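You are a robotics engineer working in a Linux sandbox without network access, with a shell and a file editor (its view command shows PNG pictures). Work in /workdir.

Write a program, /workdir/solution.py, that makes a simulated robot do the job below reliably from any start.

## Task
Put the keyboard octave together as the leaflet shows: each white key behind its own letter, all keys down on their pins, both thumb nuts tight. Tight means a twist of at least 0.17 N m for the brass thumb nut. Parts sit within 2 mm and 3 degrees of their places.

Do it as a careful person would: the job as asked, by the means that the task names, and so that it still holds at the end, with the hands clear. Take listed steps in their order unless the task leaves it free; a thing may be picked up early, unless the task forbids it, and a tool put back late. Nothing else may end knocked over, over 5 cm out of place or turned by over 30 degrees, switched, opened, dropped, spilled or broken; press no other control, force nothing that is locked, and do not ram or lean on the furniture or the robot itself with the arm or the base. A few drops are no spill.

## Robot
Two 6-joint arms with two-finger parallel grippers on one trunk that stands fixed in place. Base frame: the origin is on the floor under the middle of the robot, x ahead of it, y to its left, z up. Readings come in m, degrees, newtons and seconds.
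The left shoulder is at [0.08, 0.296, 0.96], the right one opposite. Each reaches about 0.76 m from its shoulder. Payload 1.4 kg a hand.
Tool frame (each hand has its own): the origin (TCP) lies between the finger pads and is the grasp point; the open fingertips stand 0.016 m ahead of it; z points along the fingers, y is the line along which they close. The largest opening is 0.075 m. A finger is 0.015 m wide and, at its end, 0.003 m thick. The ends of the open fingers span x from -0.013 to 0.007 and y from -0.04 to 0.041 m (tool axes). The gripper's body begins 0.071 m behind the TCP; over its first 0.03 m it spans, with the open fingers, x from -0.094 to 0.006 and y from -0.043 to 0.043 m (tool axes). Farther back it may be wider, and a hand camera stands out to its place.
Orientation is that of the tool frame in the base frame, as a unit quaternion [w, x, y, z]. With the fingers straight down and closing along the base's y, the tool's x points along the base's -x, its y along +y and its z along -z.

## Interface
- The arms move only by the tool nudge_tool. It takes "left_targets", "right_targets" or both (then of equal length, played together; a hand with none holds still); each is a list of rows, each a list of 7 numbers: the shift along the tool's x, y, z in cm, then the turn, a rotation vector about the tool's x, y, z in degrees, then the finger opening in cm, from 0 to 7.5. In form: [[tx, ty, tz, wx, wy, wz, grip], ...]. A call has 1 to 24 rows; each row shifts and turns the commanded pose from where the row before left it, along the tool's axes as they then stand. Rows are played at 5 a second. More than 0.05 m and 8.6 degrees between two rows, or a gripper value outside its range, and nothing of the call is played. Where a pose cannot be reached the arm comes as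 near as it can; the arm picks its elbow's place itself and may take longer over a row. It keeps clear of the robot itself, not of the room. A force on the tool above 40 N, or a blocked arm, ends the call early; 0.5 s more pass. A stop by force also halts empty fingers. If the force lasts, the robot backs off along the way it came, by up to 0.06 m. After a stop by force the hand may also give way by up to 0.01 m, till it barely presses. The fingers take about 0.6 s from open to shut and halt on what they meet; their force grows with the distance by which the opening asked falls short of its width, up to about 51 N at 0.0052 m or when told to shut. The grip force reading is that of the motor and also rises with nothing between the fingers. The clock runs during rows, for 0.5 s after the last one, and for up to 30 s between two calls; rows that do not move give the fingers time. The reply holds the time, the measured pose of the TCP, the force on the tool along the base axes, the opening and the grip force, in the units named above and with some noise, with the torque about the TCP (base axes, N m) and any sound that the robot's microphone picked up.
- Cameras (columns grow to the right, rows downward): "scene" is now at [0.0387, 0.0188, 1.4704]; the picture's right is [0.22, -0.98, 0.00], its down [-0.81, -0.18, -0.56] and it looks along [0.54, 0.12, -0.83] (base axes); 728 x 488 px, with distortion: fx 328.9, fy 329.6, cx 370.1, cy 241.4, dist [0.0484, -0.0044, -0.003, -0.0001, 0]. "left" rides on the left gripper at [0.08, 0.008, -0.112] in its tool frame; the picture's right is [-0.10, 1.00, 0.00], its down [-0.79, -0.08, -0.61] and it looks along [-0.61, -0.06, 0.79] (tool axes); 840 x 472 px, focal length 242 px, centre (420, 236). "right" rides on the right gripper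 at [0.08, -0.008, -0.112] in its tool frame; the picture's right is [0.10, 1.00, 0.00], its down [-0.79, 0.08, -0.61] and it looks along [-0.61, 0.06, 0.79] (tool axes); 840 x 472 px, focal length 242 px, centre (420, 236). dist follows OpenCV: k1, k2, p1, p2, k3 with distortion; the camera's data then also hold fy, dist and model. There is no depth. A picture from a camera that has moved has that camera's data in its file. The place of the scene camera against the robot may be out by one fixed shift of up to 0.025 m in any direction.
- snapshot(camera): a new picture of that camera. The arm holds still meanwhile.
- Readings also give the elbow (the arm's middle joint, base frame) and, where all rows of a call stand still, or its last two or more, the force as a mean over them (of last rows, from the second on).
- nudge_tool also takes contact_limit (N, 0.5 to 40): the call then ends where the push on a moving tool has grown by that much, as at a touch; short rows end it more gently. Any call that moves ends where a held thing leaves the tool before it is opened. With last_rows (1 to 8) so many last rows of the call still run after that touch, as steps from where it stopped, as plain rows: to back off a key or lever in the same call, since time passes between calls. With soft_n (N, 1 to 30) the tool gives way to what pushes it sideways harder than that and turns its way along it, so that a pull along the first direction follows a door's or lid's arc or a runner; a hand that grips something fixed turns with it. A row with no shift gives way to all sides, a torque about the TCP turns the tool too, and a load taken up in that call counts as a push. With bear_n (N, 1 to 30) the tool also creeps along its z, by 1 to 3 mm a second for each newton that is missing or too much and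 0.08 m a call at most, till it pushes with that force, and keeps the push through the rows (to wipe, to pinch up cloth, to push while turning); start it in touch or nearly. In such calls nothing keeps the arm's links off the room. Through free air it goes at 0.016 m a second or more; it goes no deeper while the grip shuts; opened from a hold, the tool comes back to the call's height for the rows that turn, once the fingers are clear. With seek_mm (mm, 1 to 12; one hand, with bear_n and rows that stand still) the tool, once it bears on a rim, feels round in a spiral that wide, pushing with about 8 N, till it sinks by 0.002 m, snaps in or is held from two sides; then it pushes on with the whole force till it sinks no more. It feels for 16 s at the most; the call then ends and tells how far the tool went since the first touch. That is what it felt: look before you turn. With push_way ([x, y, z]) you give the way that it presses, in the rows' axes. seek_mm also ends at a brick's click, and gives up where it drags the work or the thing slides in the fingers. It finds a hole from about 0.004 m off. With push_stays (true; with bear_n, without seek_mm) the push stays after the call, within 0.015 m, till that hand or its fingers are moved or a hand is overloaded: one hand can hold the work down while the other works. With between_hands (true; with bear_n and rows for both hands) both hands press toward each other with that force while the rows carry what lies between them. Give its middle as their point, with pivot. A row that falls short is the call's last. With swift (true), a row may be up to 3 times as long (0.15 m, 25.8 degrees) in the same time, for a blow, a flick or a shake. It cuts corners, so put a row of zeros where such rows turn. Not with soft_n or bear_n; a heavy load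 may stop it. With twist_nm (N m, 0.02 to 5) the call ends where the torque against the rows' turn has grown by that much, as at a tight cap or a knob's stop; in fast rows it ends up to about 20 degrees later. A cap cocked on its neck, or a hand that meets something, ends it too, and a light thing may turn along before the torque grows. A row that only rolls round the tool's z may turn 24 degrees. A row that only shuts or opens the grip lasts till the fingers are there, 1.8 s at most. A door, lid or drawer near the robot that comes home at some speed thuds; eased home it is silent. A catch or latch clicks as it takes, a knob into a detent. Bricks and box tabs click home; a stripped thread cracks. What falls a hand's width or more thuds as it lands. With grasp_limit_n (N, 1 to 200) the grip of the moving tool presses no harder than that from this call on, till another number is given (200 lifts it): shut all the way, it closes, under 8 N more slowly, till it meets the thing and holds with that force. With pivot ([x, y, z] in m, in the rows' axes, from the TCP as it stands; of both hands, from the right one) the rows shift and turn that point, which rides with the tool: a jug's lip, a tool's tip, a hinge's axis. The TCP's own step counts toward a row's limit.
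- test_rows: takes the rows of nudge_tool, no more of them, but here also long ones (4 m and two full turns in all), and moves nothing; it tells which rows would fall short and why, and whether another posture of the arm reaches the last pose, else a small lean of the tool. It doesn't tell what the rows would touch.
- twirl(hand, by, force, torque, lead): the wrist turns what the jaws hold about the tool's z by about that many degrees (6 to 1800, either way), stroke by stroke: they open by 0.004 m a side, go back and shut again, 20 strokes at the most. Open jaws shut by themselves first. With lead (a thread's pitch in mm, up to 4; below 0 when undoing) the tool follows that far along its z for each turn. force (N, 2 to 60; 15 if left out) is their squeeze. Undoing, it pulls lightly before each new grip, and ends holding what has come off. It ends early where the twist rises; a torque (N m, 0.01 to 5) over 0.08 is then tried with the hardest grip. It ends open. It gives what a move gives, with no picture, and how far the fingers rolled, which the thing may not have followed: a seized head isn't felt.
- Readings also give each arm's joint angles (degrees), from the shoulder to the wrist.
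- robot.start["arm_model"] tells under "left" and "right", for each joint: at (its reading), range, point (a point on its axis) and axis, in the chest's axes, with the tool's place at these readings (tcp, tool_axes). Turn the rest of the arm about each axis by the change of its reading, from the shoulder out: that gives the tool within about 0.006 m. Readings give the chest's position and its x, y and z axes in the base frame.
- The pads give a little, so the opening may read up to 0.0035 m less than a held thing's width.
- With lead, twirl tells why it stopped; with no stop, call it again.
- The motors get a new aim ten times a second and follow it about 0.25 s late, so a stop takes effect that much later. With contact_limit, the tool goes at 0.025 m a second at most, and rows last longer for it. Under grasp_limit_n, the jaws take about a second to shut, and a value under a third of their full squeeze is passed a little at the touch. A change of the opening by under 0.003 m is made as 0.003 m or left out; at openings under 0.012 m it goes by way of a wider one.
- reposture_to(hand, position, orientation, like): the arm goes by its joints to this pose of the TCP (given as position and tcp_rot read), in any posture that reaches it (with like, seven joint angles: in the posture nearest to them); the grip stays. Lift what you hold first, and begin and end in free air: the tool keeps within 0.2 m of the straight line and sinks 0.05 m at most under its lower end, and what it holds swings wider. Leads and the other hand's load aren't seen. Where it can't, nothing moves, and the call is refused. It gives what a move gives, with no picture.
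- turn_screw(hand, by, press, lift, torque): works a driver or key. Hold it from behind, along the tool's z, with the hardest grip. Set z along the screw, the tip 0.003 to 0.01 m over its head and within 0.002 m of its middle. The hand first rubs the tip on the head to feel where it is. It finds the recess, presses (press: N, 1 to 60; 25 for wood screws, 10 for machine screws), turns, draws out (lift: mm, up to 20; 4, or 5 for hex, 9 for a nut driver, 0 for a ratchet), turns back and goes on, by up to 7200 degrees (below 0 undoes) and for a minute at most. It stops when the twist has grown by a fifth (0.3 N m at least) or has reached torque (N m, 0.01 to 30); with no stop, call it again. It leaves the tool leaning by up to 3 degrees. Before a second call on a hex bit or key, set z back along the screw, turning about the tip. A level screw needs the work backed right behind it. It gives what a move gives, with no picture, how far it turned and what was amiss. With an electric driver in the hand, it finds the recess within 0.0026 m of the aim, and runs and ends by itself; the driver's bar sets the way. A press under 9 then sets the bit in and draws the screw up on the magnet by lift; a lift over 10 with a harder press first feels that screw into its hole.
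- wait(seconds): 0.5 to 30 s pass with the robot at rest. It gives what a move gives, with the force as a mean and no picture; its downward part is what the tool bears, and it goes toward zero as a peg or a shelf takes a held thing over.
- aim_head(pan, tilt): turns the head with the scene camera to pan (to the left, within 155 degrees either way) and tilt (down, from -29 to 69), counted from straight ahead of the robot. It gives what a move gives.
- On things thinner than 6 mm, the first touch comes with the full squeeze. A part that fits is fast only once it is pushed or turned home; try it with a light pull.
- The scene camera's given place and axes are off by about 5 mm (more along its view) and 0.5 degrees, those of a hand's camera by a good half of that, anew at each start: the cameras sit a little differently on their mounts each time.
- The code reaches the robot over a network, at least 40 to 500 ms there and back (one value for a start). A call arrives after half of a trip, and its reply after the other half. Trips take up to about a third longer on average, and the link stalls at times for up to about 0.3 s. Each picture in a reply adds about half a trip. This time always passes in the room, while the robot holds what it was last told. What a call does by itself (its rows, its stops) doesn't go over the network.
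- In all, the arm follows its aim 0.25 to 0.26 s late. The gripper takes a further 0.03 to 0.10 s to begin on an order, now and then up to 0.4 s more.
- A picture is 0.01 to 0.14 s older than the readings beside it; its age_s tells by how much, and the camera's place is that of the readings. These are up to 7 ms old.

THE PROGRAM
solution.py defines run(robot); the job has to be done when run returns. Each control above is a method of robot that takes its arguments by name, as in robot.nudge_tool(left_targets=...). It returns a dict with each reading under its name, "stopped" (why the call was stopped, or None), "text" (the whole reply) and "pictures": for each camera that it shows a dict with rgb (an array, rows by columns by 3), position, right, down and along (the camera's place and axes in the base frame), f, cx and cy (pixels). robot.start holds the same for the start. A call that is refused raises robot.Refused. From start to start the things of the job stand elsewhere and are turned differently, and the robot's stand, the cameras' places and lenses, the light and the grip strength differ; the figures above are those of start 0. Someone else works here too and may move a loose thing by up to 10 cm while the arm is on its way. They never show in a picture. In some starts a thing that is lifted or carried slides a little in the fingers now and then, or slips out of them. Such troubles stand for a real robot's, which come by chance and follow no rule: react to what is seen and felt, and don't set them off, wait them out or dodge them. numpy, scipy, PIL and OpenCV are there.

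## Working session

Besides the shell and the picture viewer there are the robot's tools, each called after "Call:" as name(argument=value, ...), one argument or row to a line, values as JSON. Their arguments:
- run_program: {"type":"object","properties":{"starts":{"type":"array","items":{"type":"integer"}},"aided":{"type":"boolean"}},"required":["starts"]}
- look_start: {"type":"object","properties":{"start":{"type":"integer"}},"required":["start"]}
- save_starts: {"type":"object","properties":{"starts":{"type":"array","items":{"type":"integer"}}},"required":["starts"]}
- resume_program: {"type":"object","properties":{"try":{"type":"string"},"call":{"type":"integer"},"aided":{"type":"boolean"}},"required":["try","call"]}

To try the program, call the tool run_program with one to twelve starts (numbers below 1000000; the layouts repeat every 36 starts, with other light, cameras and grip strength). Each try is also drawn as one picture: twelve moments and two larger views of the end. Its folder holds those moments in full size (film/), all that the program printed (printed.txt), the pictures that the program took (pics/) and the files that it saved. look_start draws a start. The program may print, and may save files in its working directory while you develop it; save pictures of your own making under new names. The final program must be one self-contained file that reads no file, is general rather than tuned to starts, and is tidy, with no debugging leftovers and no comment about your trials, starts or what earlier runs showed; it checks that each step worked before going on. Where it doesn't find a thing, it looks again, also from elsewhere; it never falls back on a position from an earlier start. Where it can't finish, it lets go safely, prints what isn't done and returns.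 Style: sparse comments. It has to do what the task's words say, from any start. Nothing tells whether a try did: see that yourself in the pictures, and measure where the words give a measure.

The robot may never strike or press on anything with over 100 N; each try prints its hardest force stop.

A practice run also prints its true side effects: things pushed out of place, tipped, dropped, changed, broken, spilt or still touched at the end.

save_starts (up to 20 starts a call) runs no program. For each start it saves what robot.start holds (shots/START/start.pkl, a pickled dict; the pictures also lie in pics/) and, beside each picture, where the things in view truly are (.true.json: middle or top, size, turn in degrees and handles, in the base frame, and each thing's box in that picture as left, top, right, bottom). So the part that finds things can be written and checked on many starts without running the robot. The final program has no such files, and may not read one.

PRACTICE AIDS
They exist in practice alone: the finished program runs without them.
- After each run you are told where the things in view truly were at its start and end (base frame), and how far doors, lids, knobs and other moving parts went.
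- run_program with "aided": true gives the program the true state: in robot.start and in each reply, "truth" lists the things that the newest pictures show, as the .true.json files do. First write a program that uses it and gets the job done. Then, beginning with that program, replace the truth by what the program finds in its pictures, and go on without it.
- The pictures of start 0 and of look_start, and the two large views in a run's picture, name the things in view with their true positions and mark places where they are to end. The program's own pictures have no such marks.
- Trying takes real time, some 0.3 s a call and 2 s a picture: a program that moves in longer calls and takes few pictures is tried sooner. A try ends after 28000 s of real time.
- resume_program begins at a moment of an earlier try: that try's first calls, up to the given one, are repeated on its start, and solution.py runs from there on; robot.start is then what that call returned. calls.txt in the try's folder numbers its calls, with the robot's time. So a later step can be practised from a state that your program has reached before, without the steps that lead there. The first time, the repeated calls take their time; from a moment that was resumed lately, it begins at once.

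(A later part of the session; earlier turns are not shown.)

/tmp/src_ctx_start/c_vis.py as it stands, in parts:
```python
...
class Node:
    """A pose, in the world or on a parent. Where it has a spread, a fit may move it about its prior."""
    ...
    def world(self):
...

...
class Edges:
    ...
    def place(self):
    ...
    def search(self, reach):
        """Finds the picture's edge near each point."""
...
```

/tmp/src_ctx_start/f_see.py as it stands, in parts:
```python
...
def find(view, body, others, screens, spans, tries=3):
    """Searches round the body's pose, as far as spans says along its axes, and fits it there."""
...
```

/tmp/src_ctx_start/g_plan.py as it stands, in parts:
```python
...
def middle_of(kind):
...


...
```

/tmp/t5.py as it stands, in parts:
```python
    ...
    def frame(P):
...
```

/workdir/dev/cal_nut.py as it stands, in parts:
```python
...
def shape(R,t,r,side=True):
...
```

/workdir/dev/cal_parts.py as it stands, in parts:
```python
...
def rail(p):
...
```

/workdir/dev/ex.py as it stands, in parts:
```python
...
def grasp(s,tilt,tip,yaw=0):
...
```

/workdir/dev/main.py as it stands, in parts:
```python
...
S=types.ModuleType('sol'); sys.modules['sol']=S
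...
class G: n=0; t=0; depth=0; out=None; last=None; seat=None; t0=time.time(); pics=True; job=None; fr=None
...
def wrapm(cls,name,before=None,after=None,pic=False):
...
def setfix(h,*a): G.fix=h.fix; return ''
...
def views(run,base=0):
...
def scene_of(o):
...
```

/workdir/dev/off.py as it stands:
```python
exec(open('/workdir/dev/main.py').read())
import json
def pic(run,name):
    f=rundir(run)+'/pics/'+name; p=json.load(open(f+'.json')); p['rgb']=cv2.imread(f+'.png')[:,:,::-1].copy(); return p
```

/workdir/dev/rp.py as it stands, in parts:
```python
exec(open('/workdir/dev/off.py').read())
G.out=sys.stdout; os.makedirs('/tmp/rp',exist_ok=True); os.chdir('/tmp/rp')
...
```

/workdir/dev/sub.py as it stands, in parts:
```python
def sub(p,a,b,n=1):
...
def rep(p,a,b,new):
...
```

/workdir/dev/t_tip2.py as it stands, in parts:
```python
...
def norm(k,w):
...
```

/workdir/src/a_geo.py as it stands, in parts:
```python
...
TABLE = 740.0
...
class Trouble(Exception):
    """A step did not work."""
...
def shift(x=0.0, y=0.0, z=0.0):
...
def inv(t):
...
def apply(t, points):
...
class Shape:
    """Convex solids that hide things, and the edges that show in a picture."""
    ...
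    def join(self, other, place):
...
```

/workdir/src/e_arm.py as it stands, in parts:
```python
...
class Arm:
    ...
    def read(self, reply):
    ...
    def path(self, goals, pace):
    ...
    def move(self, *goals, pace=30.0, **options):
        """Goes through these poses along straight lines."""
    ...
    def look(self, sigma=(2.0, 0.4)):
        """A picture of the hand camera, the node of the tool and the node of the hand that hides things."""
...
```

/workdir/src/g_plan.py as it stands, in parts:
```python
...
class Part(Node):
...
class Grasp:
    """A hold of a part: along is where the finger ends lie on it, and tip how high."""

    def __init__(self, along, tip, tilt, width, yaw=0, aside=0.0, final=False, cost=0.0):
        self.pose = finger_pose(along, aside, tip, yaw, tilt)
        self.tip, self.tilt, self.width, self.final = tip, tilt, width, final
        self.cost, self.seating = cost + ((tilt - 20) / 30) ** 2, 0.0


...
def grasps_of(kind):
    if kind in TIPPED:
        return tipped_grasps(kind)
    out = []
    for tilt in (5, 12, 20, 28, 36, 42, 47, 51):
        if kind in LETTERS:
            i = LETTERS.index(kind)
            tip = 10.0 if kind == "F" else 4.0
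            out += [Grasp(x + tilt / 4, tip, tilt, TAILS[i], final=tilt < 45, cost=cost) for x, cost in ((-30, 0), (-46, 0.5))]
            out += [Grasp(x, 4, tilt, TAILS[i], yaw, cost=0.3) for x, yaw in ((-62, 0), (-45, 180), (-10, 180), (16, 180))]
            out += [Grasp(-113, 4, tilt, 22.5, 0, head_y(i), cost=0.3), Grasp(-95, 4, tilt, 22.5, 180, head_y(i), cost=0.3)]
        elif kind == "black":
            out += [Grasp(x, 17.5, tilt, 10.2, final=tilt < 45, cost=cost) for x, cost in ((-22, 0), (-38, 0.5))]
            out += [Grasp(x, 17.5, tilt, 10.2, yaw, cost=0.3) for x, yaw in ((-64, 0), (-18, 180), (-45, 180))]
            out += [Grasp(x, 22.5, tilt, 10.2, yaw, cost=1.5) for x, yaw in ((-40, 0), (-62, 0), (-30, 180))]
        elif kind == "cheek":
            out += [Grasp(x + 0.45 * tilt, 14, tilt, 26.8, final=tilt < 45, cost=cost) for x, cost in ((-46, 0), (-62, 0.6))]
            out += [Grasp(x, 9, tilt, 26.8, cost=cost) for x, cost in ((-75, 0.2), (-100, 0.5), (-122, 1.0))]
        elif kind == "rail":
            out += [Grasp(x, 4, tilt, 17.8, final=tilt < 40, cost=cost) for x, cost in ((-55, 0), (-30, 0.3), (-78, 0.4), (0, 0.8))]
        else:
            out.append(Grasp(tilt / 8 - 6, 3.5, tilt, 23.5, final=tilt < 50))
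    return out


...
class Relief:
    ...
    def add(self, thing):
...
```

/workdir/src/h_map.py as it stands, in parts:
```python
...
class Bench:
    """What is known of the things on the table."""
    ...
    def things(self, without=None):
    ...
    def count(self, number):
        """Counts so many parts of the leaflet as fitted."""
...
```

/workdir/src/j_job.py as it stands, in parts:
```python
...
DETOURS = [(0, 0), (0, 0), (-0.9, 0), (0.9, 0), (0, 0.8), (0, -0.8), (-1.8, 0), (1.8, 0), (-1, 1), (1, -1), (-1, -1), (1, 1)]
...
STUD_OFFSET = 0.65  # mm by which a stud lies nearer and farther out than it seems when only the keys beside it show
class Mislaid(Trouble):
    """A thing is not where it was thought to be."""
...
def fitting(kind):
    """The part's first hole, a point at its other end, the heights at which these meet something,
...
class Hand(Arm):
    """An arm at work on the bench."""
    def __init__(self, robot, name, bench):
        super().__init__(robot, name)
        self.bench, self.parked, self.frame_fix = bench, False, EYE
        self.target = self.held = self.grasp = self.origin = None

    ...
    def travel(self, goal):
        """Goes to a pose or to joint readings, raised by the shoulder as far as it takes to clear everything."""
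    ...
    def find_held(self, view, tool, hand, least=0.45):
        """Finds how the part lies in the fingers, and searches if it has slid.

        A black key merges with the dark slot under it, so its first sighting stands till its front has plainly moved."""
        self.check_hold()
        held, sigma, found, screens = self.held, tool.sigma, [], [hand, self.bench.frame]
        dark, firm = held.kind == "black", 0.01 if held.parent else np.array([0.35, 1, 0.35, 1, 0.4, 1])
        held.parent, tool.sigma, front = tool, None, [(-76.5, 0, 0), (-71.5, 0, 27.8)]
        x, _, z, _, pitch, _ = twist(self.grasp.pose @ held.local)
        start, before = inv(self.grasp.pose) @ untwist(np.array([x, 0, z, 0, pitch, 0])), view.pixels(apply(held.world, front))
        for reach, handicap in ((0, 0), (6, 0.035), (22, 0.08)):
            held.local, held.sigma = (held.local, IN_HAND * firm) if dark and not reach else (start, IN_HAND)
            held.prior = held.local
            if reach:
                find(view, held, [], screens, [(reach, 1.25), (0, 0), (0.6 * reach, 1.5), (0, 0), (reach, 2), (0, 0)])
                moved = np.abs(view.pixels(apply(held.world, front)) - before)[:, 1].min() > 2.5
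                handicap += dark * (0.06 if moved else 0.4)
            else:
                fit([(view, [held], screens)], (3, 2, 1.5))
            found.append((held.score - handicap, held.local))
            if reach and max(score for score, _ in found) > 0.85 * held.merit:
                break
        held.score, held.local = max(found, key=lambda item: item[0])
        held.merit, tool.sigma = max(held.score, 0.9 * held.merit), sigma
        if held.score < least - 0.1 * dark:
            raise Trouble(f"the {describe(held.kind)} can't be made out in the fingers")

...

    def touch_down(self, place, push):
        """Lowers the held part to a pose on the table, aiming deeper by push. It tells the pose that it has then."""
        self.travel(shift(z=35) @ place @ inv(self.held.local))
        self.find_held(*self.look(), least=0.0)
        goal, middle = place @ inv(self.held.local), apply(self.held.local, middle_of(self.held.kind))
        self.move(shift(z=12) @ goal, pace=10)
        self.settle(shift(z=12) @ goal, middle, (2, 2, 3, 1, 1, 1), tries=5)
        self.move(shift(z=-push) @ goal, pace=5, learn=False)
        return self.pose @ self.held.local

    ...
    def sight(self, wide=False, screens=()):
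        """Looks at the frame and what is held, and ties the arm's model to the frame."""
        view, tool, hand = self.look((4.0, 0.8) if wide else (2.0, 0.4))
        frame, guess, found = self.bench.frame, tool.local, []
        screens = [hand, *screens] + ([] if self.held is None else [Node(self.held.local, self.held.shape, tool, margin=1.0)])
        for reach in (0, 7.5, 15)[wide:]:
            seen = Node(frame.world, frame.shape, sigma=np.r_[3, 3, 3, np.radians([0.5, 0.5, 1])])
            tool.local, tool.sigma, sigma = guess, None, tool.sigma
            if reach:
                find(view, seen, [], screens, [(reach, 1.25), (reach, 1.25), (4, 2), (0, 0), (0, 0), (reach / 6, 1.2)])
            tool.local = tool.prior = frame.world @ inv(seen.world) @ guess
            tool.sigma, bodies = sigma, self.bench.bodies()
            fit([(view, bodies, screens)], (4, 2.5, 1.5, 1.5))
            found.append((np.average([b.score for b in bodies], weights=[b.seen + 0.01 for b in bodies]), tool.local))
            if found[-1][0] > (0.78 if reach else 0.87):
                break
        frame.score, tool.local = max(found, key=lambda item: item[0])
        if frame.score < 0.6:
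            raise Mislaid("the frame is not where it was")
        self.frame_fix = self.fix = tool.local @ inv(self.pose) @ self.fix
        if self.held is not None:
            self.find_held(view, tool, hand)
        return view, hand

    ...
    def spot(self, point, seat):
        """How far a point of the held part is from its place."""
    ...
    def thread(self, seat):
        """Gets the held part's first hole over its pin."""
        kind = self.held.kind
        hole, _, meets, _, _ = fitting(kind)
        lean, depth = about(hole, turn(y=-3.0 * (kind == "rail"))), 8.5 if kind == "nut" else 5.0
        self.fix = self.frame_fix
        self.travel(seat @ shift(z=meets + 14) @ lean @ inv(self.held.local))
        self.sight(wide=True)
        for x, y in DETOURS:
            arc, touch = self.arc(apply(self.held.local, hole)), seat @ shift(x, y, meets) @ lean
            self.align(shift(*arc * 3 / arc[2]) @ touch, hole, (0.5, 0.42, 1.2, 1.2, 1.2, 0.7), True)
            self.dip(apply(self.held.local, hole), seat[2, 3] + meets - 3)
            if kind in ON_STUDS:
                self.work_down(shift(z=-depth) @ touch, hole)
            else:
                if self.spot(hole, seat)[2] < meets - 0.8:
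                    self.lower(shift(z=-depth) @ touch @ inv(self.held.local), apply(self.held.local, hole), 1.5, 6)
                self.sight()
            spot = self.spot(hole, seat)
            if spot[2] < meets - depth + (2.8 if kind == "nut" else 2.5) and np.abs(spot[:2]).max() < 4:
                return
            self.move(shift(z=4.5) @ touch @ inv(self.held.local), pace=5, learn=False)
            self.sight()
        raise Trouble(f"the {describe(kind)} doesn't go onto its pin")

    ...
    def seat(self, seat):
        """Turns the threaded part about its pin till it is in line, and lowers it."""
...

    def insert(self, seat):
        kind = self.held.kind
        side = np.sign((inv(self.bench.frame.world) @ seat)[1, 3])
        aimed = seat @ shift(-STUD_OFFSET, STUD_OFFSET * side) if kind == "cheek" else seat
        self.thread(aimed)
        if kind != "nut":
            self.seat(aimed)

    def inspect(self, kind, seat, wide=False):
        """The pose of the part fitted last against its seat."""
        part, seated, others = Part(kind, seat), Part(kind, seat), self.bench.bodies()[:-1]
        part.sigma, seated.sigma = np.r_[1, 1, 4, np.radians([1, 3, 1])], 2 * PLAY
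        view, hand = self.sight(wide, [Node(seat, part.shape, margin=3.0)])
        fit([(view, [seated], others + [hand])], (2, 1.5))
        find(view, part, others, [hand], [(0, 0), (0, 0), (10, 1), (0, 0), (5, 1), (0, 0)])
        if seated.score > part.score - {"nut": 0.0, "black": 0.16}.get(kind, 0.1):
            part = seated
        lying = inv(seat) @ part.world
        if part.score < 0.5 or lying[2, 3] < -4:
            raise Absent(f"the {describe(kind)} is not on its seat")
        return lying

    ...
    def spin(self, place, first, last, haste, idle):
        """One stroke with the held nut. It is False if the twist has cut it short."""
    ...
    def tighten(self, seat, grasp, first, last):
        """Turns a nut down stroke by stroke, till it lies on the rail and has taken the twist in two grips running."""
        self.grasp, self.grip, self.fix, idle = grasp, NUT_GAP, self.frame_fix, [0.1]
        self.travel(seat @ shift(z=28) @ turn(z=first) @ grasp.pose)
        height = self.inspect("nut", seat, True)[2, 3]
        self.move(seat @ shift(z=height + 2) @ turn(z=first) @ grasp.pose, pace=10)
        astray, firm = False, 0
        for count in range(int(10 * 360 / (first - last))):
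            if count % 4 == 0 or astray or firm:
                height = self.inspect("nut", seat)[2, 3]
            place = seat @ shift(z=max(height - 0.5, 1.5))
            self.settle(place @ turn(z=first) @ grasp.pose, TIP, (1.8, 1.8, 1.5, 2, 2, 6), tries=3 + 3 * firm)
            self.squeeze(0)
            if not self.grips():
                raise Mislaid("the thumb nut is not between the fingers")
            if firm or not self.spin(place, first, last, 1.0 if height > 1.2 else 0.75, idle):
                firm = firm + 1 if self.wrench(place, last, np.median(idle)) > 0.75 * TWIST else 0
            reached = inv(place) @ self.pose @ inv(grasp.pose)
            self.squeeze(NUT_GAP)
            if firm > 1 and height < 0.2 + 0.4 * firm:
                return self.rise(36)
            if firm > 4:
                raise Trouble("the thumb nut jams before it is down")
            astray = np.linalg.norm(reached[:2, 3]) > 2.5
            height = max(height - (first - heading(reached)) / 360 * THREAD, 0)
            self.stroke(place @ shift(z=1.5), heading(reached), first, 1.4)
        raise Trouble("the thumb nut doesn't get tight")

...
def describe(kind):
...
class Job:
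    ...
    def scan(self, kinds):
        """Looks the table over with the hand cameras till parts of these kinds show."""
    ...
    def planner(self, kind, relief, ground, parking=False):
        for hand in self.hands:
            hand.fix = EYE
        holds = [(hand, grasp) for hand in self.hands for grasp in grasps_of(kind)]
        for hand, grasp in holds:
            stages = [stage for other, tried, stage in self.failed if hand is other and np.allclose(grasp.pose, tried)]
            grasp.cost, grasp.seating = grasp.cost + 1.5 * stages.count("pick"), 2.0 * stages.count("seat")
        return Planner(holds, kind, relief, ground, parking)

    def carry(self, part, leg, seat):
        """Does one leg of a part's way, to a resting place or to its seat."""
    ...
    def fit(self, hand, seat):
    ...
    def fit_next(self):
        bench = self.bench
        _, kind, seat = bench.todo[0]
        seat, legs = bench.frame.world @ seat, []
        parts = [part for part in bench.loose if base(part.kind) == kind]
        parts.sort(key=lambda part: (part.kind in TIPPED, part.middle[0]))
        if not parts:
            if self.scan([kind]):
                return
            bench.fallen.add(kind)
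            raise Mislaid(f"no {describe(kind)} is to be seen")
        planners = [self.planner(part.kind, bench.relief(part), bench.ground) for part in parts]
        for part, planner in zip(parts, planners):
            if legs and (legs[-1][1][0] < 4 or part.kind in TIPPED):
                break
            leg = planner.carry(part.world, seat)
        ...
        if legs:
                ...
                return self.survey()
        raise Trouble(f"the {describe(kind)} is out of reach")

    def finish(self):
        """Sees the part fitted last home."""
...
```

View /tmp/a.png

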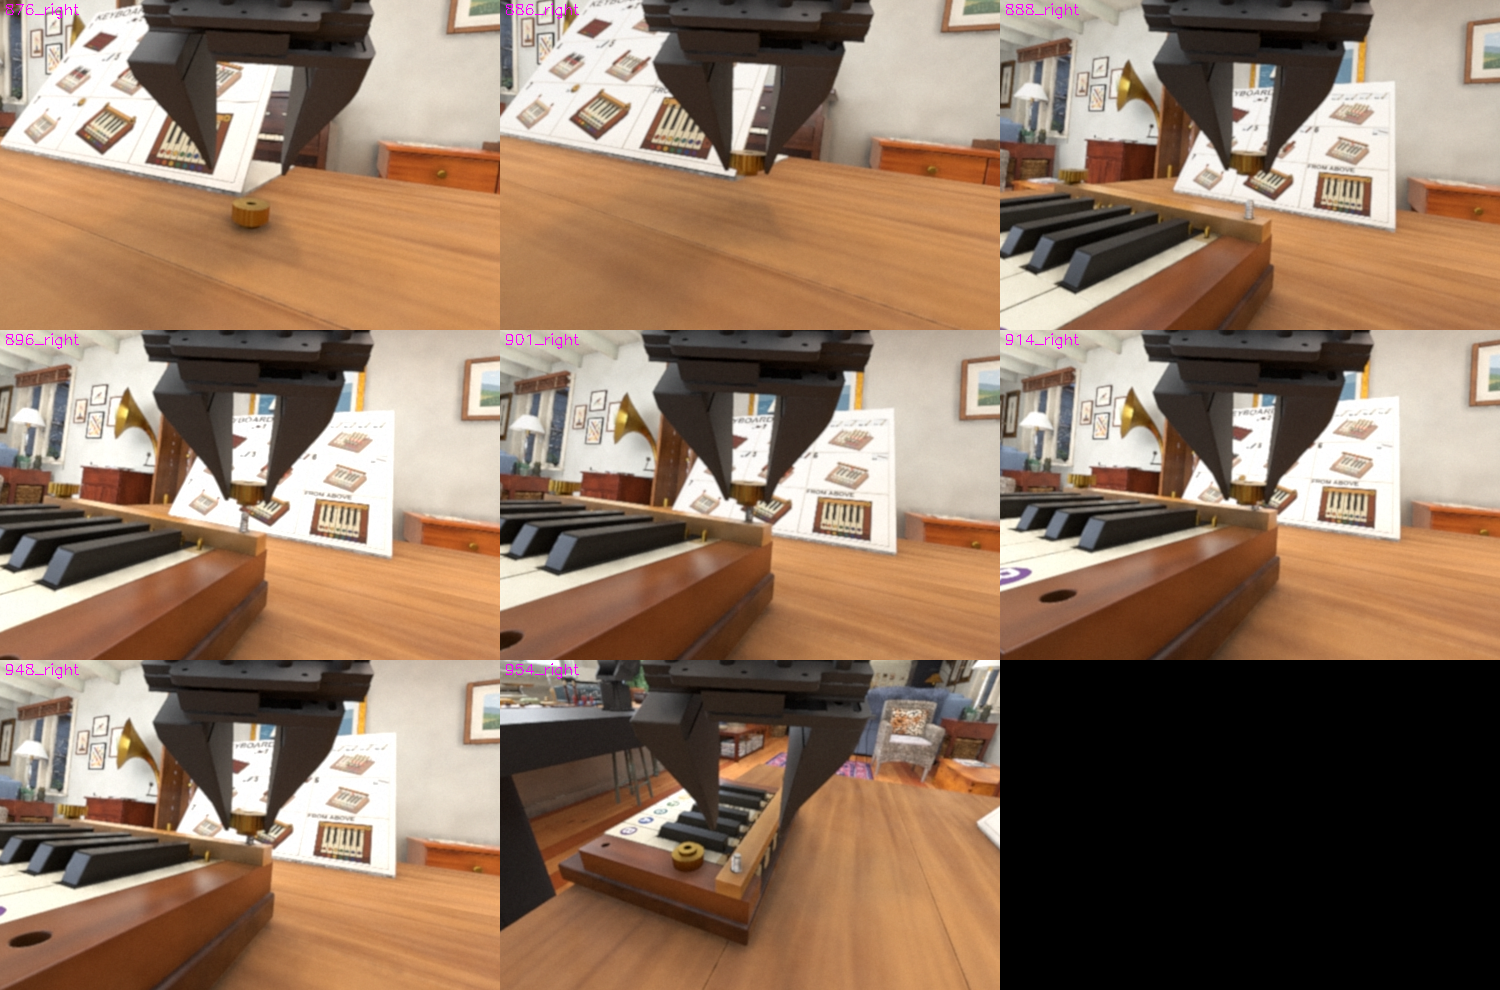

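```bash
cd /workdir && python - <<'E'
import glob,re
rows=[]
for f in sorted(glob.glob('runs/03[0-5]_start*/**/trace.txt',recursive=True)):
    L=open(f).read().splitlines()
    for i,l in enumerate(L):
        m=re.search(r'carry nut\((-?\d+),(-?\d+).* (left|right) cost ([\d.]+) tilt (\d+).*-> None',l)
        if m:
            j=i+1; 
            while j<len(L) and not re.search(r'carry(=| RAISED)',L[j]): j+=1
            seg=L[i:j+1]
            inh=[x for x in seg if 'pick=' in x]
            s=[x for x in seg if 'sight=' in x]
            rows.append((int(m[5]),f.split('/')[1],m[1],len(s),inh[0].split('in hand')[-1] if inh else '', s[-1].split('sight=')[1][:22] if s else '', 'RAISED' if 'RAISED' in L[min(j,len(L)-1)] else ''))
for r in sorted(rows): print(*r)
E
```

```text
20 030_start2 542 3  [-0.54  0.1   0.33 -0.07  0.12 -0.  ]  [-0.21 -0.51  6.4  -0 
20 030_start8 323 7  [ 0.99 -0.01  0.89 -0.05 -0.09  0.  ]  [ 1.24  0.07  4.84  0 
20 031_start12 420 3  [-0.03  0.09  0.65 -0.03  0.16  0.  ]  [0.1  0.13 5.84 0.05  
20 031_start19 541 3  [ 0.68  0.09  0.56 -0.06 -0.43  0.  ]  [ 0.61 -0.1   7.79  0 
20 031_start21 370 4  [-0.46  0.02  0.12 -0.06 -0.35  0.  ]  [-0.16  0.22  6.04  0 
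20 035_start34 508 3  [ 0.01  0.03  0.37 -0.04 -0.01 -0.  ]  [ 0.36  0.26  7.28  0 
20 035_start36 403 4  [ 0.98 -0.01  0.54 -0.01 -0.48 -0.  ]  [ 0.99 -0.33  4.97  0 
20 035_start38 535 4  [-0.23  0.08  0.89 -0.04 -0.17 -0.  ]  [-0.09 -0.31  6.31  0 
20 035_start43 406 3  [ 0.33  0.04  0.85 -0.02 -0.31 -0.  ]  [-0.23 -0.44  6.35 -0 
20 035_start44 320 4  [-0.26 -0.05  1.22  0.01 -0.19 -0.  ]  [-1.97 -0.02  7.59  0 
28 030_start1 591 0   RAISED
28 030_start1 644 0   RAISED
28 030_start4 504 7  [-0.04  0.02  0.17  0.03 -0.23 -0.  ]  [ 0.13  0.26  7.52 -1 
28 030_start9 569 5  [-1.57  0.07  2.19 -0.08  0.31  0.  ]  [-0.49 -0.45  6.38 -0 
28 031_start13 559 5  [-0.26 -0.03  1.9  -0.    0.28 -0.  ]  [ 0.53  0.53  5.23  0 
28 031_start16 387 6  [-0.56  0.   -0.04 -0.03 -0.17  0.  ]  [-1.85 -0.34  6.71 -0 
28 031_start16 592 3  [ 1.58 -0.03  0.65  0.06 -0.25  0.  ]  [-0.36  0.13  6.03  0 
28 031_start17 581 5  [ 0.88  0.06  1.4  -0.07 -0.22 -0.  ]  [ 0.74 -0.12  6.39  0 
28 031_start18 528 4  [-1.24  0.04 -0.3   0.01  0.12 -0.  ]  [-0.04  0.05  6.06 -0 
28 031_start19 444 6  [-1.41  0.04  1.83 -0.03  0.23  0.  ]  [-1.    0.04  6.47 -0 
28 031_start20 476 0   RAISED
28 035_start35 595 15  [ 0.11  0.14  0.26 -0.09  0.07 -0.  ]  [-0.83  0.16  6.44  0 
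28 035_start37 642 4  [-1.19 -0.05  1.24  0.09 -0.34  0.  ]  [-1.13 -0.14  6.69  0 
28 035_start41 633 7  [ 0.69  0.02  1.2   0.04 -0.25  0.  ]  [-0.54 -0.02  6.43 -0 
28 035_start42 606 4  [-3.05 -0.    1.38 -0.05  0.53  0.  ]  [-0.21 -0.03  5.97  0 
28 035_start45 571 4  [-0.38  0.01  0.19 -0.   -0.14 -0.  ]  [ 0.25  0.48  6.22 -0 
36 030_start1 590 0   RAISED
36 030_start1 696 4  [-2.49  0.09  3.49 -0.02  1.58  0.  ]  [-0.45  0.45  7.13 -0 
36 030_start10 491 28  [ 0.28  0.05  0.06 -0.02 -0.24 -0.  ]  [-2.04  0.36  7.05  0 
36 030_start10 651 4  [-1.42  0.05 -0.   -0.04 -0.39 -0.  ]  [-0.51 -0.16  6.53  0 
36 030_start2 495 3  [-0.42  0.12  1.34 -0.14 -0.62  0.  ]  [-0.04  0.03  5.92 -0 
36 030_start4 416 6  [ 0.76 -0.05  2.93  0.03 -0.9  -0.  ]  [-0.49  0.25  6.17  0 
36 030_start8 613 8  [-0.63  0.01  0.57  0.05  0.27  0.  ]  [-1.93  0.16  7.06  0 
36 031_start12 410 3  [ 0.35  0.09  1.57 -0.07 -0.66  0.  ]  [-0.04  0.62  5.82  0 
36 031_start13 554 5  [ 0.15  0.04 -0.81  0.01  0.15 -0.  ]  [-0.24  0.31  5.86  0 
36 031_start14 705 0   RAISED
36 031_start14 710 0   RAISED
36 031_start20 551 3  [-0.11  0.02 -1.48 -0.08  0.66 -0.  ]  [-1.11  0.67  7.33 -0 
36 031_start21 637 4  [-1.22  0.05 -0.7  -0.03  0.05 -0.  ]  [ 0.27 -0.02  5.71 -0 
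36 035_start35 466 4  [-0.45  0.06  1.15 -0.02  0.14  0.  ]  [-0.42  0.52  6.51  0 
36 035_start36 641 5  [ 0.44  0.08  0.62 -0.06 -0.17 -0.  ]  [-1.22  0.12  6.69 -0 
36 035_start38 488 4  [ 0.83  0.16 -0.25 -0.04 -2.   -0.  ]  [ 0.38  0.74  5.83  0 
36 035_start40 449 5  [ 0.92 -0.01  3.   -0.01 -0.09 -0.  ]  [-0.72  0.2   6.77  0 
36 035_start40 536 4  [-0.28  0.05  0.17  0.    0.36 -0.  ]  [-0.13  0.08  6.48  0 
36 035_start42 516 4  [-0.11  0.05 -0.13 -0.01 -0.61  0.  ]  [-0.37  0.37  7.56  0 
36 035_start43 387 4  [ 0.12  0.02 -0.23 -0.04 -0.28  0.  ]  [-0.12  0.27  6.48  0 
36 035_start44 613 5  [ 0.99  0.03  0.68 -0.02  0.03  0.  ]  [ 0.81  0.02  5.87 -0 
42 030_start9 499 6  [ 1.09  0.08  0.19 -0.05 -1.2   0.  ]  [-0.27  0.24  6.55 -0 
42 031_start14 541 6  [-1.58 -0.02  1.73 -0.01 -1.27 -0.  ]  [-0.17  0.4   5.84 -0 
42 031_start14 708 0   RAISED
42 031_start14 709 0   RAISED
42 031_start14 710 0   RAISED
42 031_start17 433 6  [-0.12  0.02 -0.1  -0.01 -0.2  -0.  ]  [ 0.95  0.57  5.87 -0 
42 035_start34 447 4  [ 0.07  0.02 -0.37 -0.07 -0.42  0.  ]  [-0.83 -0.26  6.59 -0 
42 035_start39 710 4  [-0.53  0.04 -4.57 -0.07  0.24 -0.  ]  [ 0.44  0.21  5.8   0 
42 035_start41 438 5  [-0.98 -0.04  0.47  0.1   0.08 -0.  ]  [-0.04  0.09  6.2  -0 
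47 030_start1 564 6  [ 0.41  0.05 -0.43 -0.02  0.27 -0.  ]  [ 0.27  0.65  5.82  0 
47 031_start14 705 0   RAISED
47 031_start14 709 0   RAISED
47 031_start14 711 0   RAISED
47 031_start15 588 8  [ 3.74 -0.01 -2.64 -0.02  9.08  0.  ]  [ 0.53 -0.25  6.97  0 
47 031_start15 731 3  [-2.73 -0.07 -5.39  0.12  0.24  0.  ]  [ 1.69  0.11  5.57 -0 
47 031_start18 464 12  [ 0.52  0.07  0.08 -0.04 -1.25  0.  ]  [ 0.25  0.1   6.12 -0 
47 031_start20 526 13  [-3.89  0.01  1.24  0.01  0.55 -0.  ]  [-0.73  0.15  6.12  0 
47 035_start37 561 3  [ 0.03  0.    0.67 -0.03 -0.42  0.  ]  [-1.57 -0.12  6.47 -0 
47 035_start39 582 5  [ 0.22  0.06 -1.96 -0.09  0.01 -0.  ]  [-0.11  0.47  6.19 -0 
47 035_start45 501 4  [ 0.1   0.01  1.07 -0.01 -0.63  0.  ]  [-0.88  0.11  5.94 -0 
```

```bash
cd /workdir && cat dev/sub.py; grep -n "class Shape" -A48 src/a_geo.py | head -90; grep -n "class Node" -A28 src/*.py | head -50
```

```text
def sub(p,a,b,n=1):
    p='/workdir/src/'+p; s=open(p).read(); assert a in s,(p,a); open(p,'w').write(s.replace(a,b,n))
def rep(p,a,b,new):
    p='/workdir/src/'+p; s=open(p).read(); i=s.index(a); j=s.index(b,i+1) if b else len(s); open(p,'w').write(s[:i]+new+s[j:])
85:class Shape:
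86-    """Convex solids that hide things, and the edges that show in a picture."""
87-
88-    def __init__(self, step=2.5):
89-        self.step = step
90-        self.solids, self.corners, self.rods = [], [], []
91-        self.points, self.tangents, self.lines = np.zeros((0, 3)), np.zeros((0, 3)), np.zeros(0, int)
92-
93-    def add_edge(self, points, tangents):
94-        number = self.lines[-1] + 1 if len(self.lines) else 0
95-        self.points = np.vstack([self.points, points])
96-        self.tangents = np.vstack([self.tangents, np.broadcast_to(tangents, points.shape)])
97-        self.lines = np.r_[self.lines, np.full(len(points), number)]
98-
99-    def drop(self, unwanted):
100-        self.points, self.tangents, self.lines = self.points[~unwanted], self.tangents[~unwanted], self.lines[~unwanted]
101-
102-    def line(self, a, b):
103-        a, b = np.array(a, float), np.array(b, float)
104-        count = max(1, int(np.linalg.norm(b - a) / self.step + 0.013))
105-        self.add_edge(a + np.outer((np.arange(count) + 1.0) / (count + 1), b - a), unit(b - a))
106-
107-    def loop(self, corners):
108-        for a, b in zip(corners, np.roll(corners, -1, axis=0)):
109-            self.line(a, b)
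110-
111-    def ring(self, x, y, z, radius, count=16):
112-        a = np.arange(count) * 2 * np.pi / count
113-        self.add_edge(np.c_[x + radius * np.cos(a), y + radius * np.sin(a), np.full(count, z)],
114-                      np.c_[-np.sin(a), np.cos(a), 0 * a])
115-
116-    def solid(self, corners):
117-        corners = np.array(corners, float)
118-        planes = ConvexHull(corners).equations
119-        self.solids.append(planes[np.unique(planes.round(4), axis=0, return_index=True)[1]])
120-        self.corners.append(corners)
121-
122-    def block(self, x0, x1, y0, y1, z0, z1):
123-        self.solid([(x, y, z) for x in (x0, x1) for y in (y0, y1) for z in (z0, z1)])
124-
125-    def outline(self, corners, z0, z1, foot=True):
126-        self.loop([(x, y, z1) for x, y in corners])
127-        if foot:
128-            self.loop([(x, y, z0) for x, y in corners])
129-            for x, y in corners:
130-                self.line((x, y, z0), (x, y, z1))
131-
132-    def box(self, x0, x1, y0, y1, z0, z1, foot=True):
133-        self.block(x0, x1, y0, y1, z0, z1)
src/c_vis.py:9:class Node:
src/c_vis.py-10-    """A pose, in the world or on a parent. Where it has a spread, a fit may move it about its prior."""
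src/c_vis.py-11-
src/c_vis.py-12-    def __init__(self, local, shape=None, parent=None, sigma=None, margin=0.0, weight=1.0):
src/c_vis.py-13-        self.local, self.shape, self.parent, self.sigma = local.copy(), shape, parent, sigma
src/c_vis.py-14-        self.prior, self.margin, self.weight = local.copy(), margin, weight
src/c_vis.py-15-        self.cov, self.seen, self.score = None, 0, 0.0
src/c_vis.py-16-
src/c_vis.py-17-    @property
src/c_vis.py-18-    def world(self):
src/c_vis.py-19-        return self.local if self.parent is None else self.parent.world @ self.local
src/c_vis.py-20-
src/c_vis.py-21-    def chain(self):
src/c_vis.py-22-        return [self] + ([] if self.parent is None else self.parent.chain())
src/c_vis.py-23-
src/c_vis.py-24-
src/c_vis.py-25-class View:
src/c_vis.py-26-    """A picture with the node of its camera."""
src/c_vis.py-27-
src/c_vis.py-28-    def __init__(self, picture, camera):
src/c_vis.py-29-        self.camera, self.rgb, self.glare, self.slopes = camera, np.asarray(picture["rgb"]), GLARE, {}
src/c_vis.py-30-        self.focal = np.array([picture["f"], picture.get("fy", picture["f"])], float)
src/c_vis.py-31-        self.centre = np.array([picture["cx"], picture["cy"]], float) - 0.5
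src/c_vis.py-32-        self.dist = np.array(picture.get("dist", [0] * 5), float)
src/c_vis.py-33-        self.size = np.array(self.rgb.shape[1::-1])
src/c_vis.py-34-        self.image = cv2.GaussianBlur(self.rgb.astype(np.float32), (0, 0), 0.6)
src/c_vis.py-35-
src/c_vis.py-36-    def project(self, points):
src/c_vis.py-37-        """Pixels of points that are given in the camera's axes."""
```

```bash
cd /workdir && sed -n 133,174p src/a_geo.py; python - <<'E'
import sys; sys.path.insert(0,'/workdir/dev')
from sub import *
J='j_job.py'
# A: a threaded part stays on its pin
sub(J,"self.target = self.held = self.grasp = self.origin = None","self.target = self.held = self.grasp = self.origin = self.pin = self.anchor = None")
sub(J,"""                fit([(view, [held], screens)], (3, 2, 1.5))
            found.append((held.score - handicap, held.local))
""","""                fit([(view, [held], screens)], (3, 2, 1.5))
            if reach and self.pin is not None:
                handicap += 0.1 * max(np.linalg.norm(apply(held.world, fitting(held.kind)[0])[:2] - self.pin[:2]) - 3, 0)
            found.append((held.score - handicap, held.local))
""")
sub(J,"""        self.frame_fix = self.fix = tool.local @ inv(self.pose) @ self.fix
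""","""        self.frame_fix = self.fix = tool.local @ inv(self.pose) @ self.fix
        if self.anchor is not None and np.linalg.norm((self.fix @ inv(self.anchor) @ tool.local - tool.local)[:3, 3]) > 15:
            raise Mislaid("the frame is being dragged along")
""")
sub(J,"""        self.sight(wide=True)
        for x, y in DETOURS:
""","""        self.sight(wide=True)
        self.anchor = self.fix
        for x, y in DETOURS:
""")
rep(J,"    def insert(self, seat):","    def inspect(",'''    def try_nut(self, seat):
        """Pushes the held nut down a little. Only the stud's thread keeps it off the rail."""
        self.move(seat @ inv(self.held.local), pace=3, learn=False)
        self.sight()
        if self.spot((0, 0, 0), seat)[2] < 3.2:
            raise Trouble("the thumb nut is beside its stud")

    def insert(self, seat):
        kind = self.held.kind
        side = np.sign((inv(self.bench.frame.world) @ seat)[1, 3])
        aimed = seat @ shift(-STUD_OFFSET, STUD_OFFSET * side) if kind == "cheek" else seat
        try:
            self.thread(aimed)
            self.pin = apply(aimed, fitting(kind)[0])
            (self.try_nut if kind == "nut" else self.seat)(aimed)
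        finally:
            self.pin = self.anchor = None

''')
# B: keep a nut that has not yet caught on its thread
sub(J,"""            if firm or not self.spin(place, first, last, 1.0 if height > 1.2 else 0.75, idle):
""","""            pushed = shift(z=-np.clip(2 * (height - 3.5), 0, 5)) @ place
            if firm or not self.spin(pushed, first, last, 1.0 if count and height > 1.2 else 0.75, idle):
""")
rep(J,"        if not parts:\n            if self.scan","        planners = ","")
sub(J,"""        raise Trouble(f"the {describe(kind)} is out of reach")

    def finish""","""        bench.doubts += [part.middle for part in parts]
        bench.loose = [part for part in bench.loose if part not in parts]
        if not self.scan([kind]):
            bench.fallen.add(kind)
            raise Mislaid(f"no {describe(kind)} is to be seen within reach")

    def finish""")
# C: a nut that is held steeply shows only its edge
sub('g_plan.py',"final=False, cost=0.0):","final=False, cost=0.0, seating=0.0):")
sub('g_plan.py',"cost + ((tilt - 20) / 30) ** 2, 0.0","cost + ((tilt - 20) / 30) ** 2, seating")
sub('g_plan.py',"3.5, tilt, 23.5, final=tilt < 50))","3.5, tilt, 23.5, final=tilt < 50, seating=max(tilt - 35, 0)))")
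sub('g_plan.py','''"""A hold of a part: along is where the finger ends lie on it, and tip how high."""''','''"""A hold of a part: along is where the finger ends lie on it, and tip how high. Seating is its added cost at the seat."""''')
sub(J,"""            grasp.cost, grasp.seating = grasp.cost + 1.5 * stages.count("pick"), 2.0 * stages.count("seat")
""","""            grasp.cost += 1.5 * stages.count("pick")
            grasp.seating += 2.0 * stages.count("seat")
""")
# D: bearings before setting down
rep(J,"    def touch_down(","        goal, middle = place @ inv(self.held.local)",'''    def take_bearings(self, view, tool, hand, place):
        """Ties the arm's model to the things that lie round a place."""
        centre = shift(*apply(place, middle_of(self.held.kind))[:2], TABLE)
        group = Node(centre, Shape(), sigma=np.r_[8, 8, 3, np.radians([0.4, 0.4, 1])])
        for thing in self.bench.things(self.bench.leaflet):
            if np.linalg.norm(apply(inv(centre) @ thing.world, thing.shape.points), axis=1).min() < 70:
                group.shape.join(thing.shape, inv(centre) @ thing.world)
        if group.shape.corners:
            tool.sigma, screens = None, [hand, Node(self.held.local, self.held.shape, tool, margin=2.0)]
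            find(view, group, [], screens, [(22, 1.5), (22, 1.5), (3, 3), (0, 0), (0, 0), (0, 0)])
            if group.score > 0.6 and group.seen > 60:
                self.fix = shift(*(centre - group.world)[:3, 3]) @ self.fix

    def touch_down(self, place, push, astray=True):
        """Lowers the held part to a pose on the table, aiming deeper by push. It tells the pose that it has then."""
        self.travel(shift(z=35) @ place @ inv(self.held.local))
        shot = self.look()
        self.find_held(*shot, least=0.0)
        self.take_bearings(*shot, place)
''')
sub(J,"def touch_down(self, place, push, astray=True):","def touch_down(self, place, push):")
E
sed -n '/def fit_next/,/def finish/p' src/j_job.py
```

```text
        self.block(x0, x1, y0, y1, z0, z1)
        self.outline([(x0, y0), (x1, y0), (x1, y1), (x0, y1)], z0, z1, foot)

    def rod(self, x, y, z0, z1, radius, sides=0):
        count = max(2, int((z1 - z0) / self.step + 0.013))
        self.rods += [(x, y, z0 + (z1 - z0) * (i + 0.5) / count, radius) for i in range(count)]
        if sides:
            a = np.arange(sides) * 2 * np.pi / sides
            self.solid([(x + radius * np.cos(b), y + radius * np.sin(b), z) for b in a for z in (z0, z1)])

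    def join(self, other, place):
        for line in np.unique(other.lines):
            self.add_edge(apply(place, other.points[other.lines == line]), other.tangents[other.lines == line] @ place[:3, :3].T)
        for corners in other.corners:
            self.solid(apply(place, corners))
        self.rods += [(*apply(place, rod[:3]), rod[3]) for rod in other.rods if abs(place[2, 2]) > 0.9]

    def edges(self, eye):
        """Edge points, their directions and line numbers as seen from eye."""
        if not self.rods:
            return self.points, self.tangents, self.lines
        rods = np.array(self.rods)
        way = eye[:2] - rods[:, :2]
        sine = rods[:, 3:] / np.linalg.norm(way, axis=1, keepdims=True)
        way = unit(way)
        across = way[:, ::-1] * [-1, 1] * np.sqrt(np.maximum(1 - sine ** 2, 0))
        sides = [np.c_[rods[:, :2] + rods[:, 3:] * (way * sine + s * across), rods[:, 2]] for s in (1, -1)]
        number = 1000 + 2 * np.cumsum(np.r_[0, np.abs(np.diff(rods[:, [0, 1, 3]], axis=0)).sum(1) > 1e-6])
        return (np.vstack([self.points] + sides), np.vstack([self.tangents, np.tile(UP, (2 * len(rods), 1))]),
                np.r_[self.lines, number, number + 1])

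    def hides(self, eye, points, margin):
        hidden = np.zeros(len(points), bool)
        rays = points - eye
        for planes in self.solids:
            height = planes[:, :3] @ eye + planes[:, 3] - margin
            rate = rays @ planes[:, :3].T
            cut = -height / np.where(np.abs(rate) < 1e-9, 1e-9, rate)
            enter = np.where(rate <= -1e-9, cut, 0.0).max(1)
            leave = np.where(rate > -1e-9, cut, 1.0).min(1)
            hidden |= np.maximum(enter, 0.0) < np.minimum(leave, 1.0)
        return hidden
    def fit_next(self):
        bench = self.bench
        _, kind, seat = bench.todo[0]
        seat, legs = bench.frame.world @ seat, []
        parts = [part for part in bench.loose if base(part.kind) == kind]
        parts.sort(key=lambda part: (part.kind in TIPPED, part.middle[0]))
        planners = [self.planner(part.kind, bench.relief(part), bench.ground) for part in parts]
        for part, planner in zip(parts, planners):
            if legs and (legs[-1][1][0] < 4 or part.kind in TIPPED):
                break
            leg = planner.carry(part.world, seat)
            legs += [(part, leg)] if leg else []
        if legs:
            return self.carry(*min(legs, key=lambda item: item[1][0]), seat)
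        for part, planner in zip(parts, planners):
            way = planner.drag(part.world)
            if way:
                self.only(way[0]).drag(part, *way[1:])
                return self.survey()
        bench.doubts += [part.middle for part in parts]
        bench.loose = [part for part in bench.loose if part not in parts]
        if not self.scan([kind]):
            bench.fallen.add(kind)
            raise Mislaid(f"no {describe(kind)} is to be seen within reach")

    def finish(self):
```

```bash
cd /workdir && cat > /tmp/tb.py <<'E'
exec(open('/workdir/dev/rp.py').read())
rng=np.random.default_rng(int(sys.argv[1])); 
for run in sys.argv[2:]:
    vs=[o for o in views(run) if o['what']=='locate']
    for o in vs[0::5]:
        v,tool,hand,fr=scene_of(o)
        parts=[S.Part(k,w) for k,w in o['loose']]
        tip=S.apply(o['tool'],S.TIP)
        tgt=min(parts,key=lambda p:np.linalg.norm(S.apply(p.world,p.shape.points)-tip,axis=1).min())
        b=S.Bench(); b.frame=fr; b.loose=[p for p in parts if p is not tgt]
        err=np.r_[rng.uniform(-12,12,2),rng.uniform(-2,2)]
        tool.local=S.shift(*err)@tool.local
        h=types.SimpleNamespace(bench=b,fix=S.EYE,held=S.Part(tgt.kind,S.inv(o['tool'])@tgt.world))
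        t=time.time(); G.last=None; S.Hand.take_bearings(h,v,tool,hand,tgt.world)
        g=G.last[1][0] if G.last else None
        print(run,o['n'],tgt.kind,'none' if g is None else '%.2f/%d'%(g.score,g.seen),'left',(h.fix[:3,3]+err).round(1) if h.fix is not S.EYE else ('UNUSED',None if g is None else (g.prior[:3,3]*0+S.shift(*S.apply(tgt.world,S.middle_of(tgt.kind))[:2],S.TABLE)[:3,3]-g.world[:3,3]+err).round(1)),'%.1fs'%(time.time()-t))
E
(python /tmp/tb.py 1 35.34 35.36 35.38 > /tmp/tb1.txt 2>&1 & python /tmp/tb.py 2 35.41 35.43 35.45 > /tmp/tb2.txt 2>&1; wait); cat /tmp/tb1.txt /tmp/tb2.txt | cut -c1-110
```

```text
35.34 38 C 0.95/320 left [ 0.7 -0.3 -1.1] 0.2s
35.34 99 E 1.00/134 left [ 1.4 -0.4 -0.4] 0.1s
35.34 212 A 0.83/557 left [-1.3 -0.7  1.4] 0.2s
35.34 291 black 0.78/1206 left [ 0.4  0.2 -1. ] 0.8s
35.34 380 black none left ('UNUSED', None) 0.0s
35.34 429 black 1.00/7 left ('UNUSED', array([-1.5, -0.6,  1.5])) 0.1s
35.34 556 cheek none left ('UNUSED', None) 0.0s
35.34 680 nut 1.00/49 left ('UNUSED', array([ 0.1, -0.4,  0.4])) 0.1s
35.36 39 rail none left ('UNUSED', None) 0.0s
35.36 133 D none left ('UNUSED', None) 0.0s
35.36 199 F 0.80/908 left [0.  0.5 0.4] 0.4s
35.36 266 A none left ('UNUSED', None) 0.0s
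35.36 347 black 0.84/223 left [-0.3  0.4 -0.9] 0.2s
35.36 418 black 0.91/580 left [ 0.2 -0.4 -1. ] 0.5s
35.36 502 cheek 0.83/767 left [ 1.7 -5.9 -0.8] 0.5s
35.36 576 cheek 1.00/48 left ('UNUSED', array([-1.2,  0.1, -0.1])) 0.1s
35.36 638 rail 0.79/1001 left [-1.3 -3.3  0.6] 0.6s
35.36 802 nut none left ('UNUSED', None) 0.0s
35.38 59 C 0.95/318 left [ 0.  -0.2 -0.2] 0.2s
35.38 132 E 0.98/169 left [-0.2 -0.2  0.5] 0.1s
35.38 320 A 0.86/1009 left [-1.6 -0.5  0.3] 0.7s
35.38 350 A 1.00/150 left [-0.   3.4  0.8] 0.1s
35.38 486 black 0.89/249 left [-0.4  0.4 -0. ] 0.2s
35.38 589 black 0.84/158 left [ 0.4  0.6 -0.7] 0.1s
35.38 690 cheek 0.83/853 left [ 0.5  0.2 -0.6] 0.8s
35.38 799 rail 0.83/764 left [ 0.3 -0.9  0.3] 0.7s
35.38 1013 nut none left ('UNUSED', None) 0.0s
35.41 38 C 0.97/293 left [-1.   0.   0.5] 0.2s
35.41 104 E 1.00/158 left [-0.3 -0.4  0.3] 0.1s
35.41 204 A none left ('UNUSED', None) 0.0s
35.41 274 black 0.78/231 left [ 0.2 -0.6 -0.5] 0.2s
35.41 364 black none left ('UNUSED', None) 0.0s
35.41 426 black 0.86/790 left [-0.7  2.  -0.9] 0.9s
35.41 548 rail none left ('UNUSED', None) 0.0s
35.41 715 nut none left ('UNUSED', None) 0.0s
35.43 37 C 0.97/352 left [-0.1  0.   0.3] 0.2s
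35.43 102 E 1.00/214 left [ 0.2 -0.3  0.3] 0.1s
35.43 193 A 0.92/670 left [-0.6 -0.1  0.7] 0.3s
35.43 261 black 0.86/62 left [-1.   0.7  0.3] 0.1s
35.43 366 black 0.86/167 left [ 0.2  0.2 -0.3] 0.1s
35.43 443 cheek none left ('UNUSED', None) 0.0s
35.43 549 rail 0.88/850 left [-0.1  0.4  0. ] 0.6s
35.43 715 nut none left ('UNUSED', None) 0.0s
35.45 64 C 0.95/195 left [-0.2  0.1  0.1] 0.1s
35.45 152 E 0.99/179 left [0.2 0.2 0.4] 0.1s
35.45 214 G 1.00/196 left [ 0.9 -0.9 -0.3] 0.1s
35.45 327 black 0.90/1152 left [-0.2  0.6  0.1] 0.6s
35.45 398 black none left ('UNUSED', None) 0.0s
35.45 480 cheek none left ('UNUSED', None) 0.0s
35.45 569 rail 0.86/852 left [ 0.1 -0.9 -0.5] 0.8s
35.45 734 nut none left ('UNUSED', None) 0.0s
```

```bash
cd /workdir && sed -i 's/group.seen > 60/group.seen > 40/' src/j_job.py && mkdir -p bak/c037 && cp src/*.py bak/c037/ && cat >> dev/main.py <<'E'
wrapm(H,'take_bearings',lambda h,*a:setfix(h),lambda h,r,*a:'%s %.2f/%d'%((h.fix@S.inv(G.fix))[:3,3],G.last[1][0].score,G.last[1][0].seen))
wrapm(H,'try_nut',lambda h,*a:'')
E
grep -n "def main" -A14 dev/main.py; printf "exec(open('/workdir/dev/main.py').read())\ndef run(robot): main(robot)\n" > solution.py; python -c "exec(open('/workdir/solution.py').read()); print('ok')"
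```

```text
123:def main(robot):
124-    job=S.Job(L2(robot)); G.job=job
125-    try: job.prepare(); job.assemble(); print('DONE real %.0f'%(time.time()-G.t0))
126-    except S.Trouble as e: say(traceback.format_exc()); print('GAVE UP at',job.done,e); job.give_up()
127-    except Exception as e: say(traceback.format_exc()); print('CRASH at',job.done,repr(e))
128-def rundir(run):
129-    a=str(run).split('.'); return glob.glob('/workdir/runs/%03d_start%s'%(int(a[0]),a[1] if a[1:] else '*'))[0]
130-wrapm(H,'hand_over',lambda h,t,place,g,rest:'%s %s tilt %d %s'%(h.name,tw(place@S.RESTS[h.held.kind]),g.tilt,S.apply(g.pose,S.TIP)),lambda h,r,*a:'ok')
131-wrapm(H,'touch_down',lambda h,p,push:'%s %s'%(h.held.kind,tw(p)),lambda h,r,p,push:'%s in hand %s %.2f'%(tw(S.inv(p)@r),tw(h.grasp.pose@h.held.local),h.held.score))
132-wrapm(H,'take_bearings',lambda h,*a:setfix(h),lambda h,r,*a:'%s %.2f/%d'%((h.fix@S.inv(G.fix))[:3,3],G.last[1][0].score,G.last[1][0].seen))
133-wrapm(H,'try_nut',lambda h,*a:'')
ok
```

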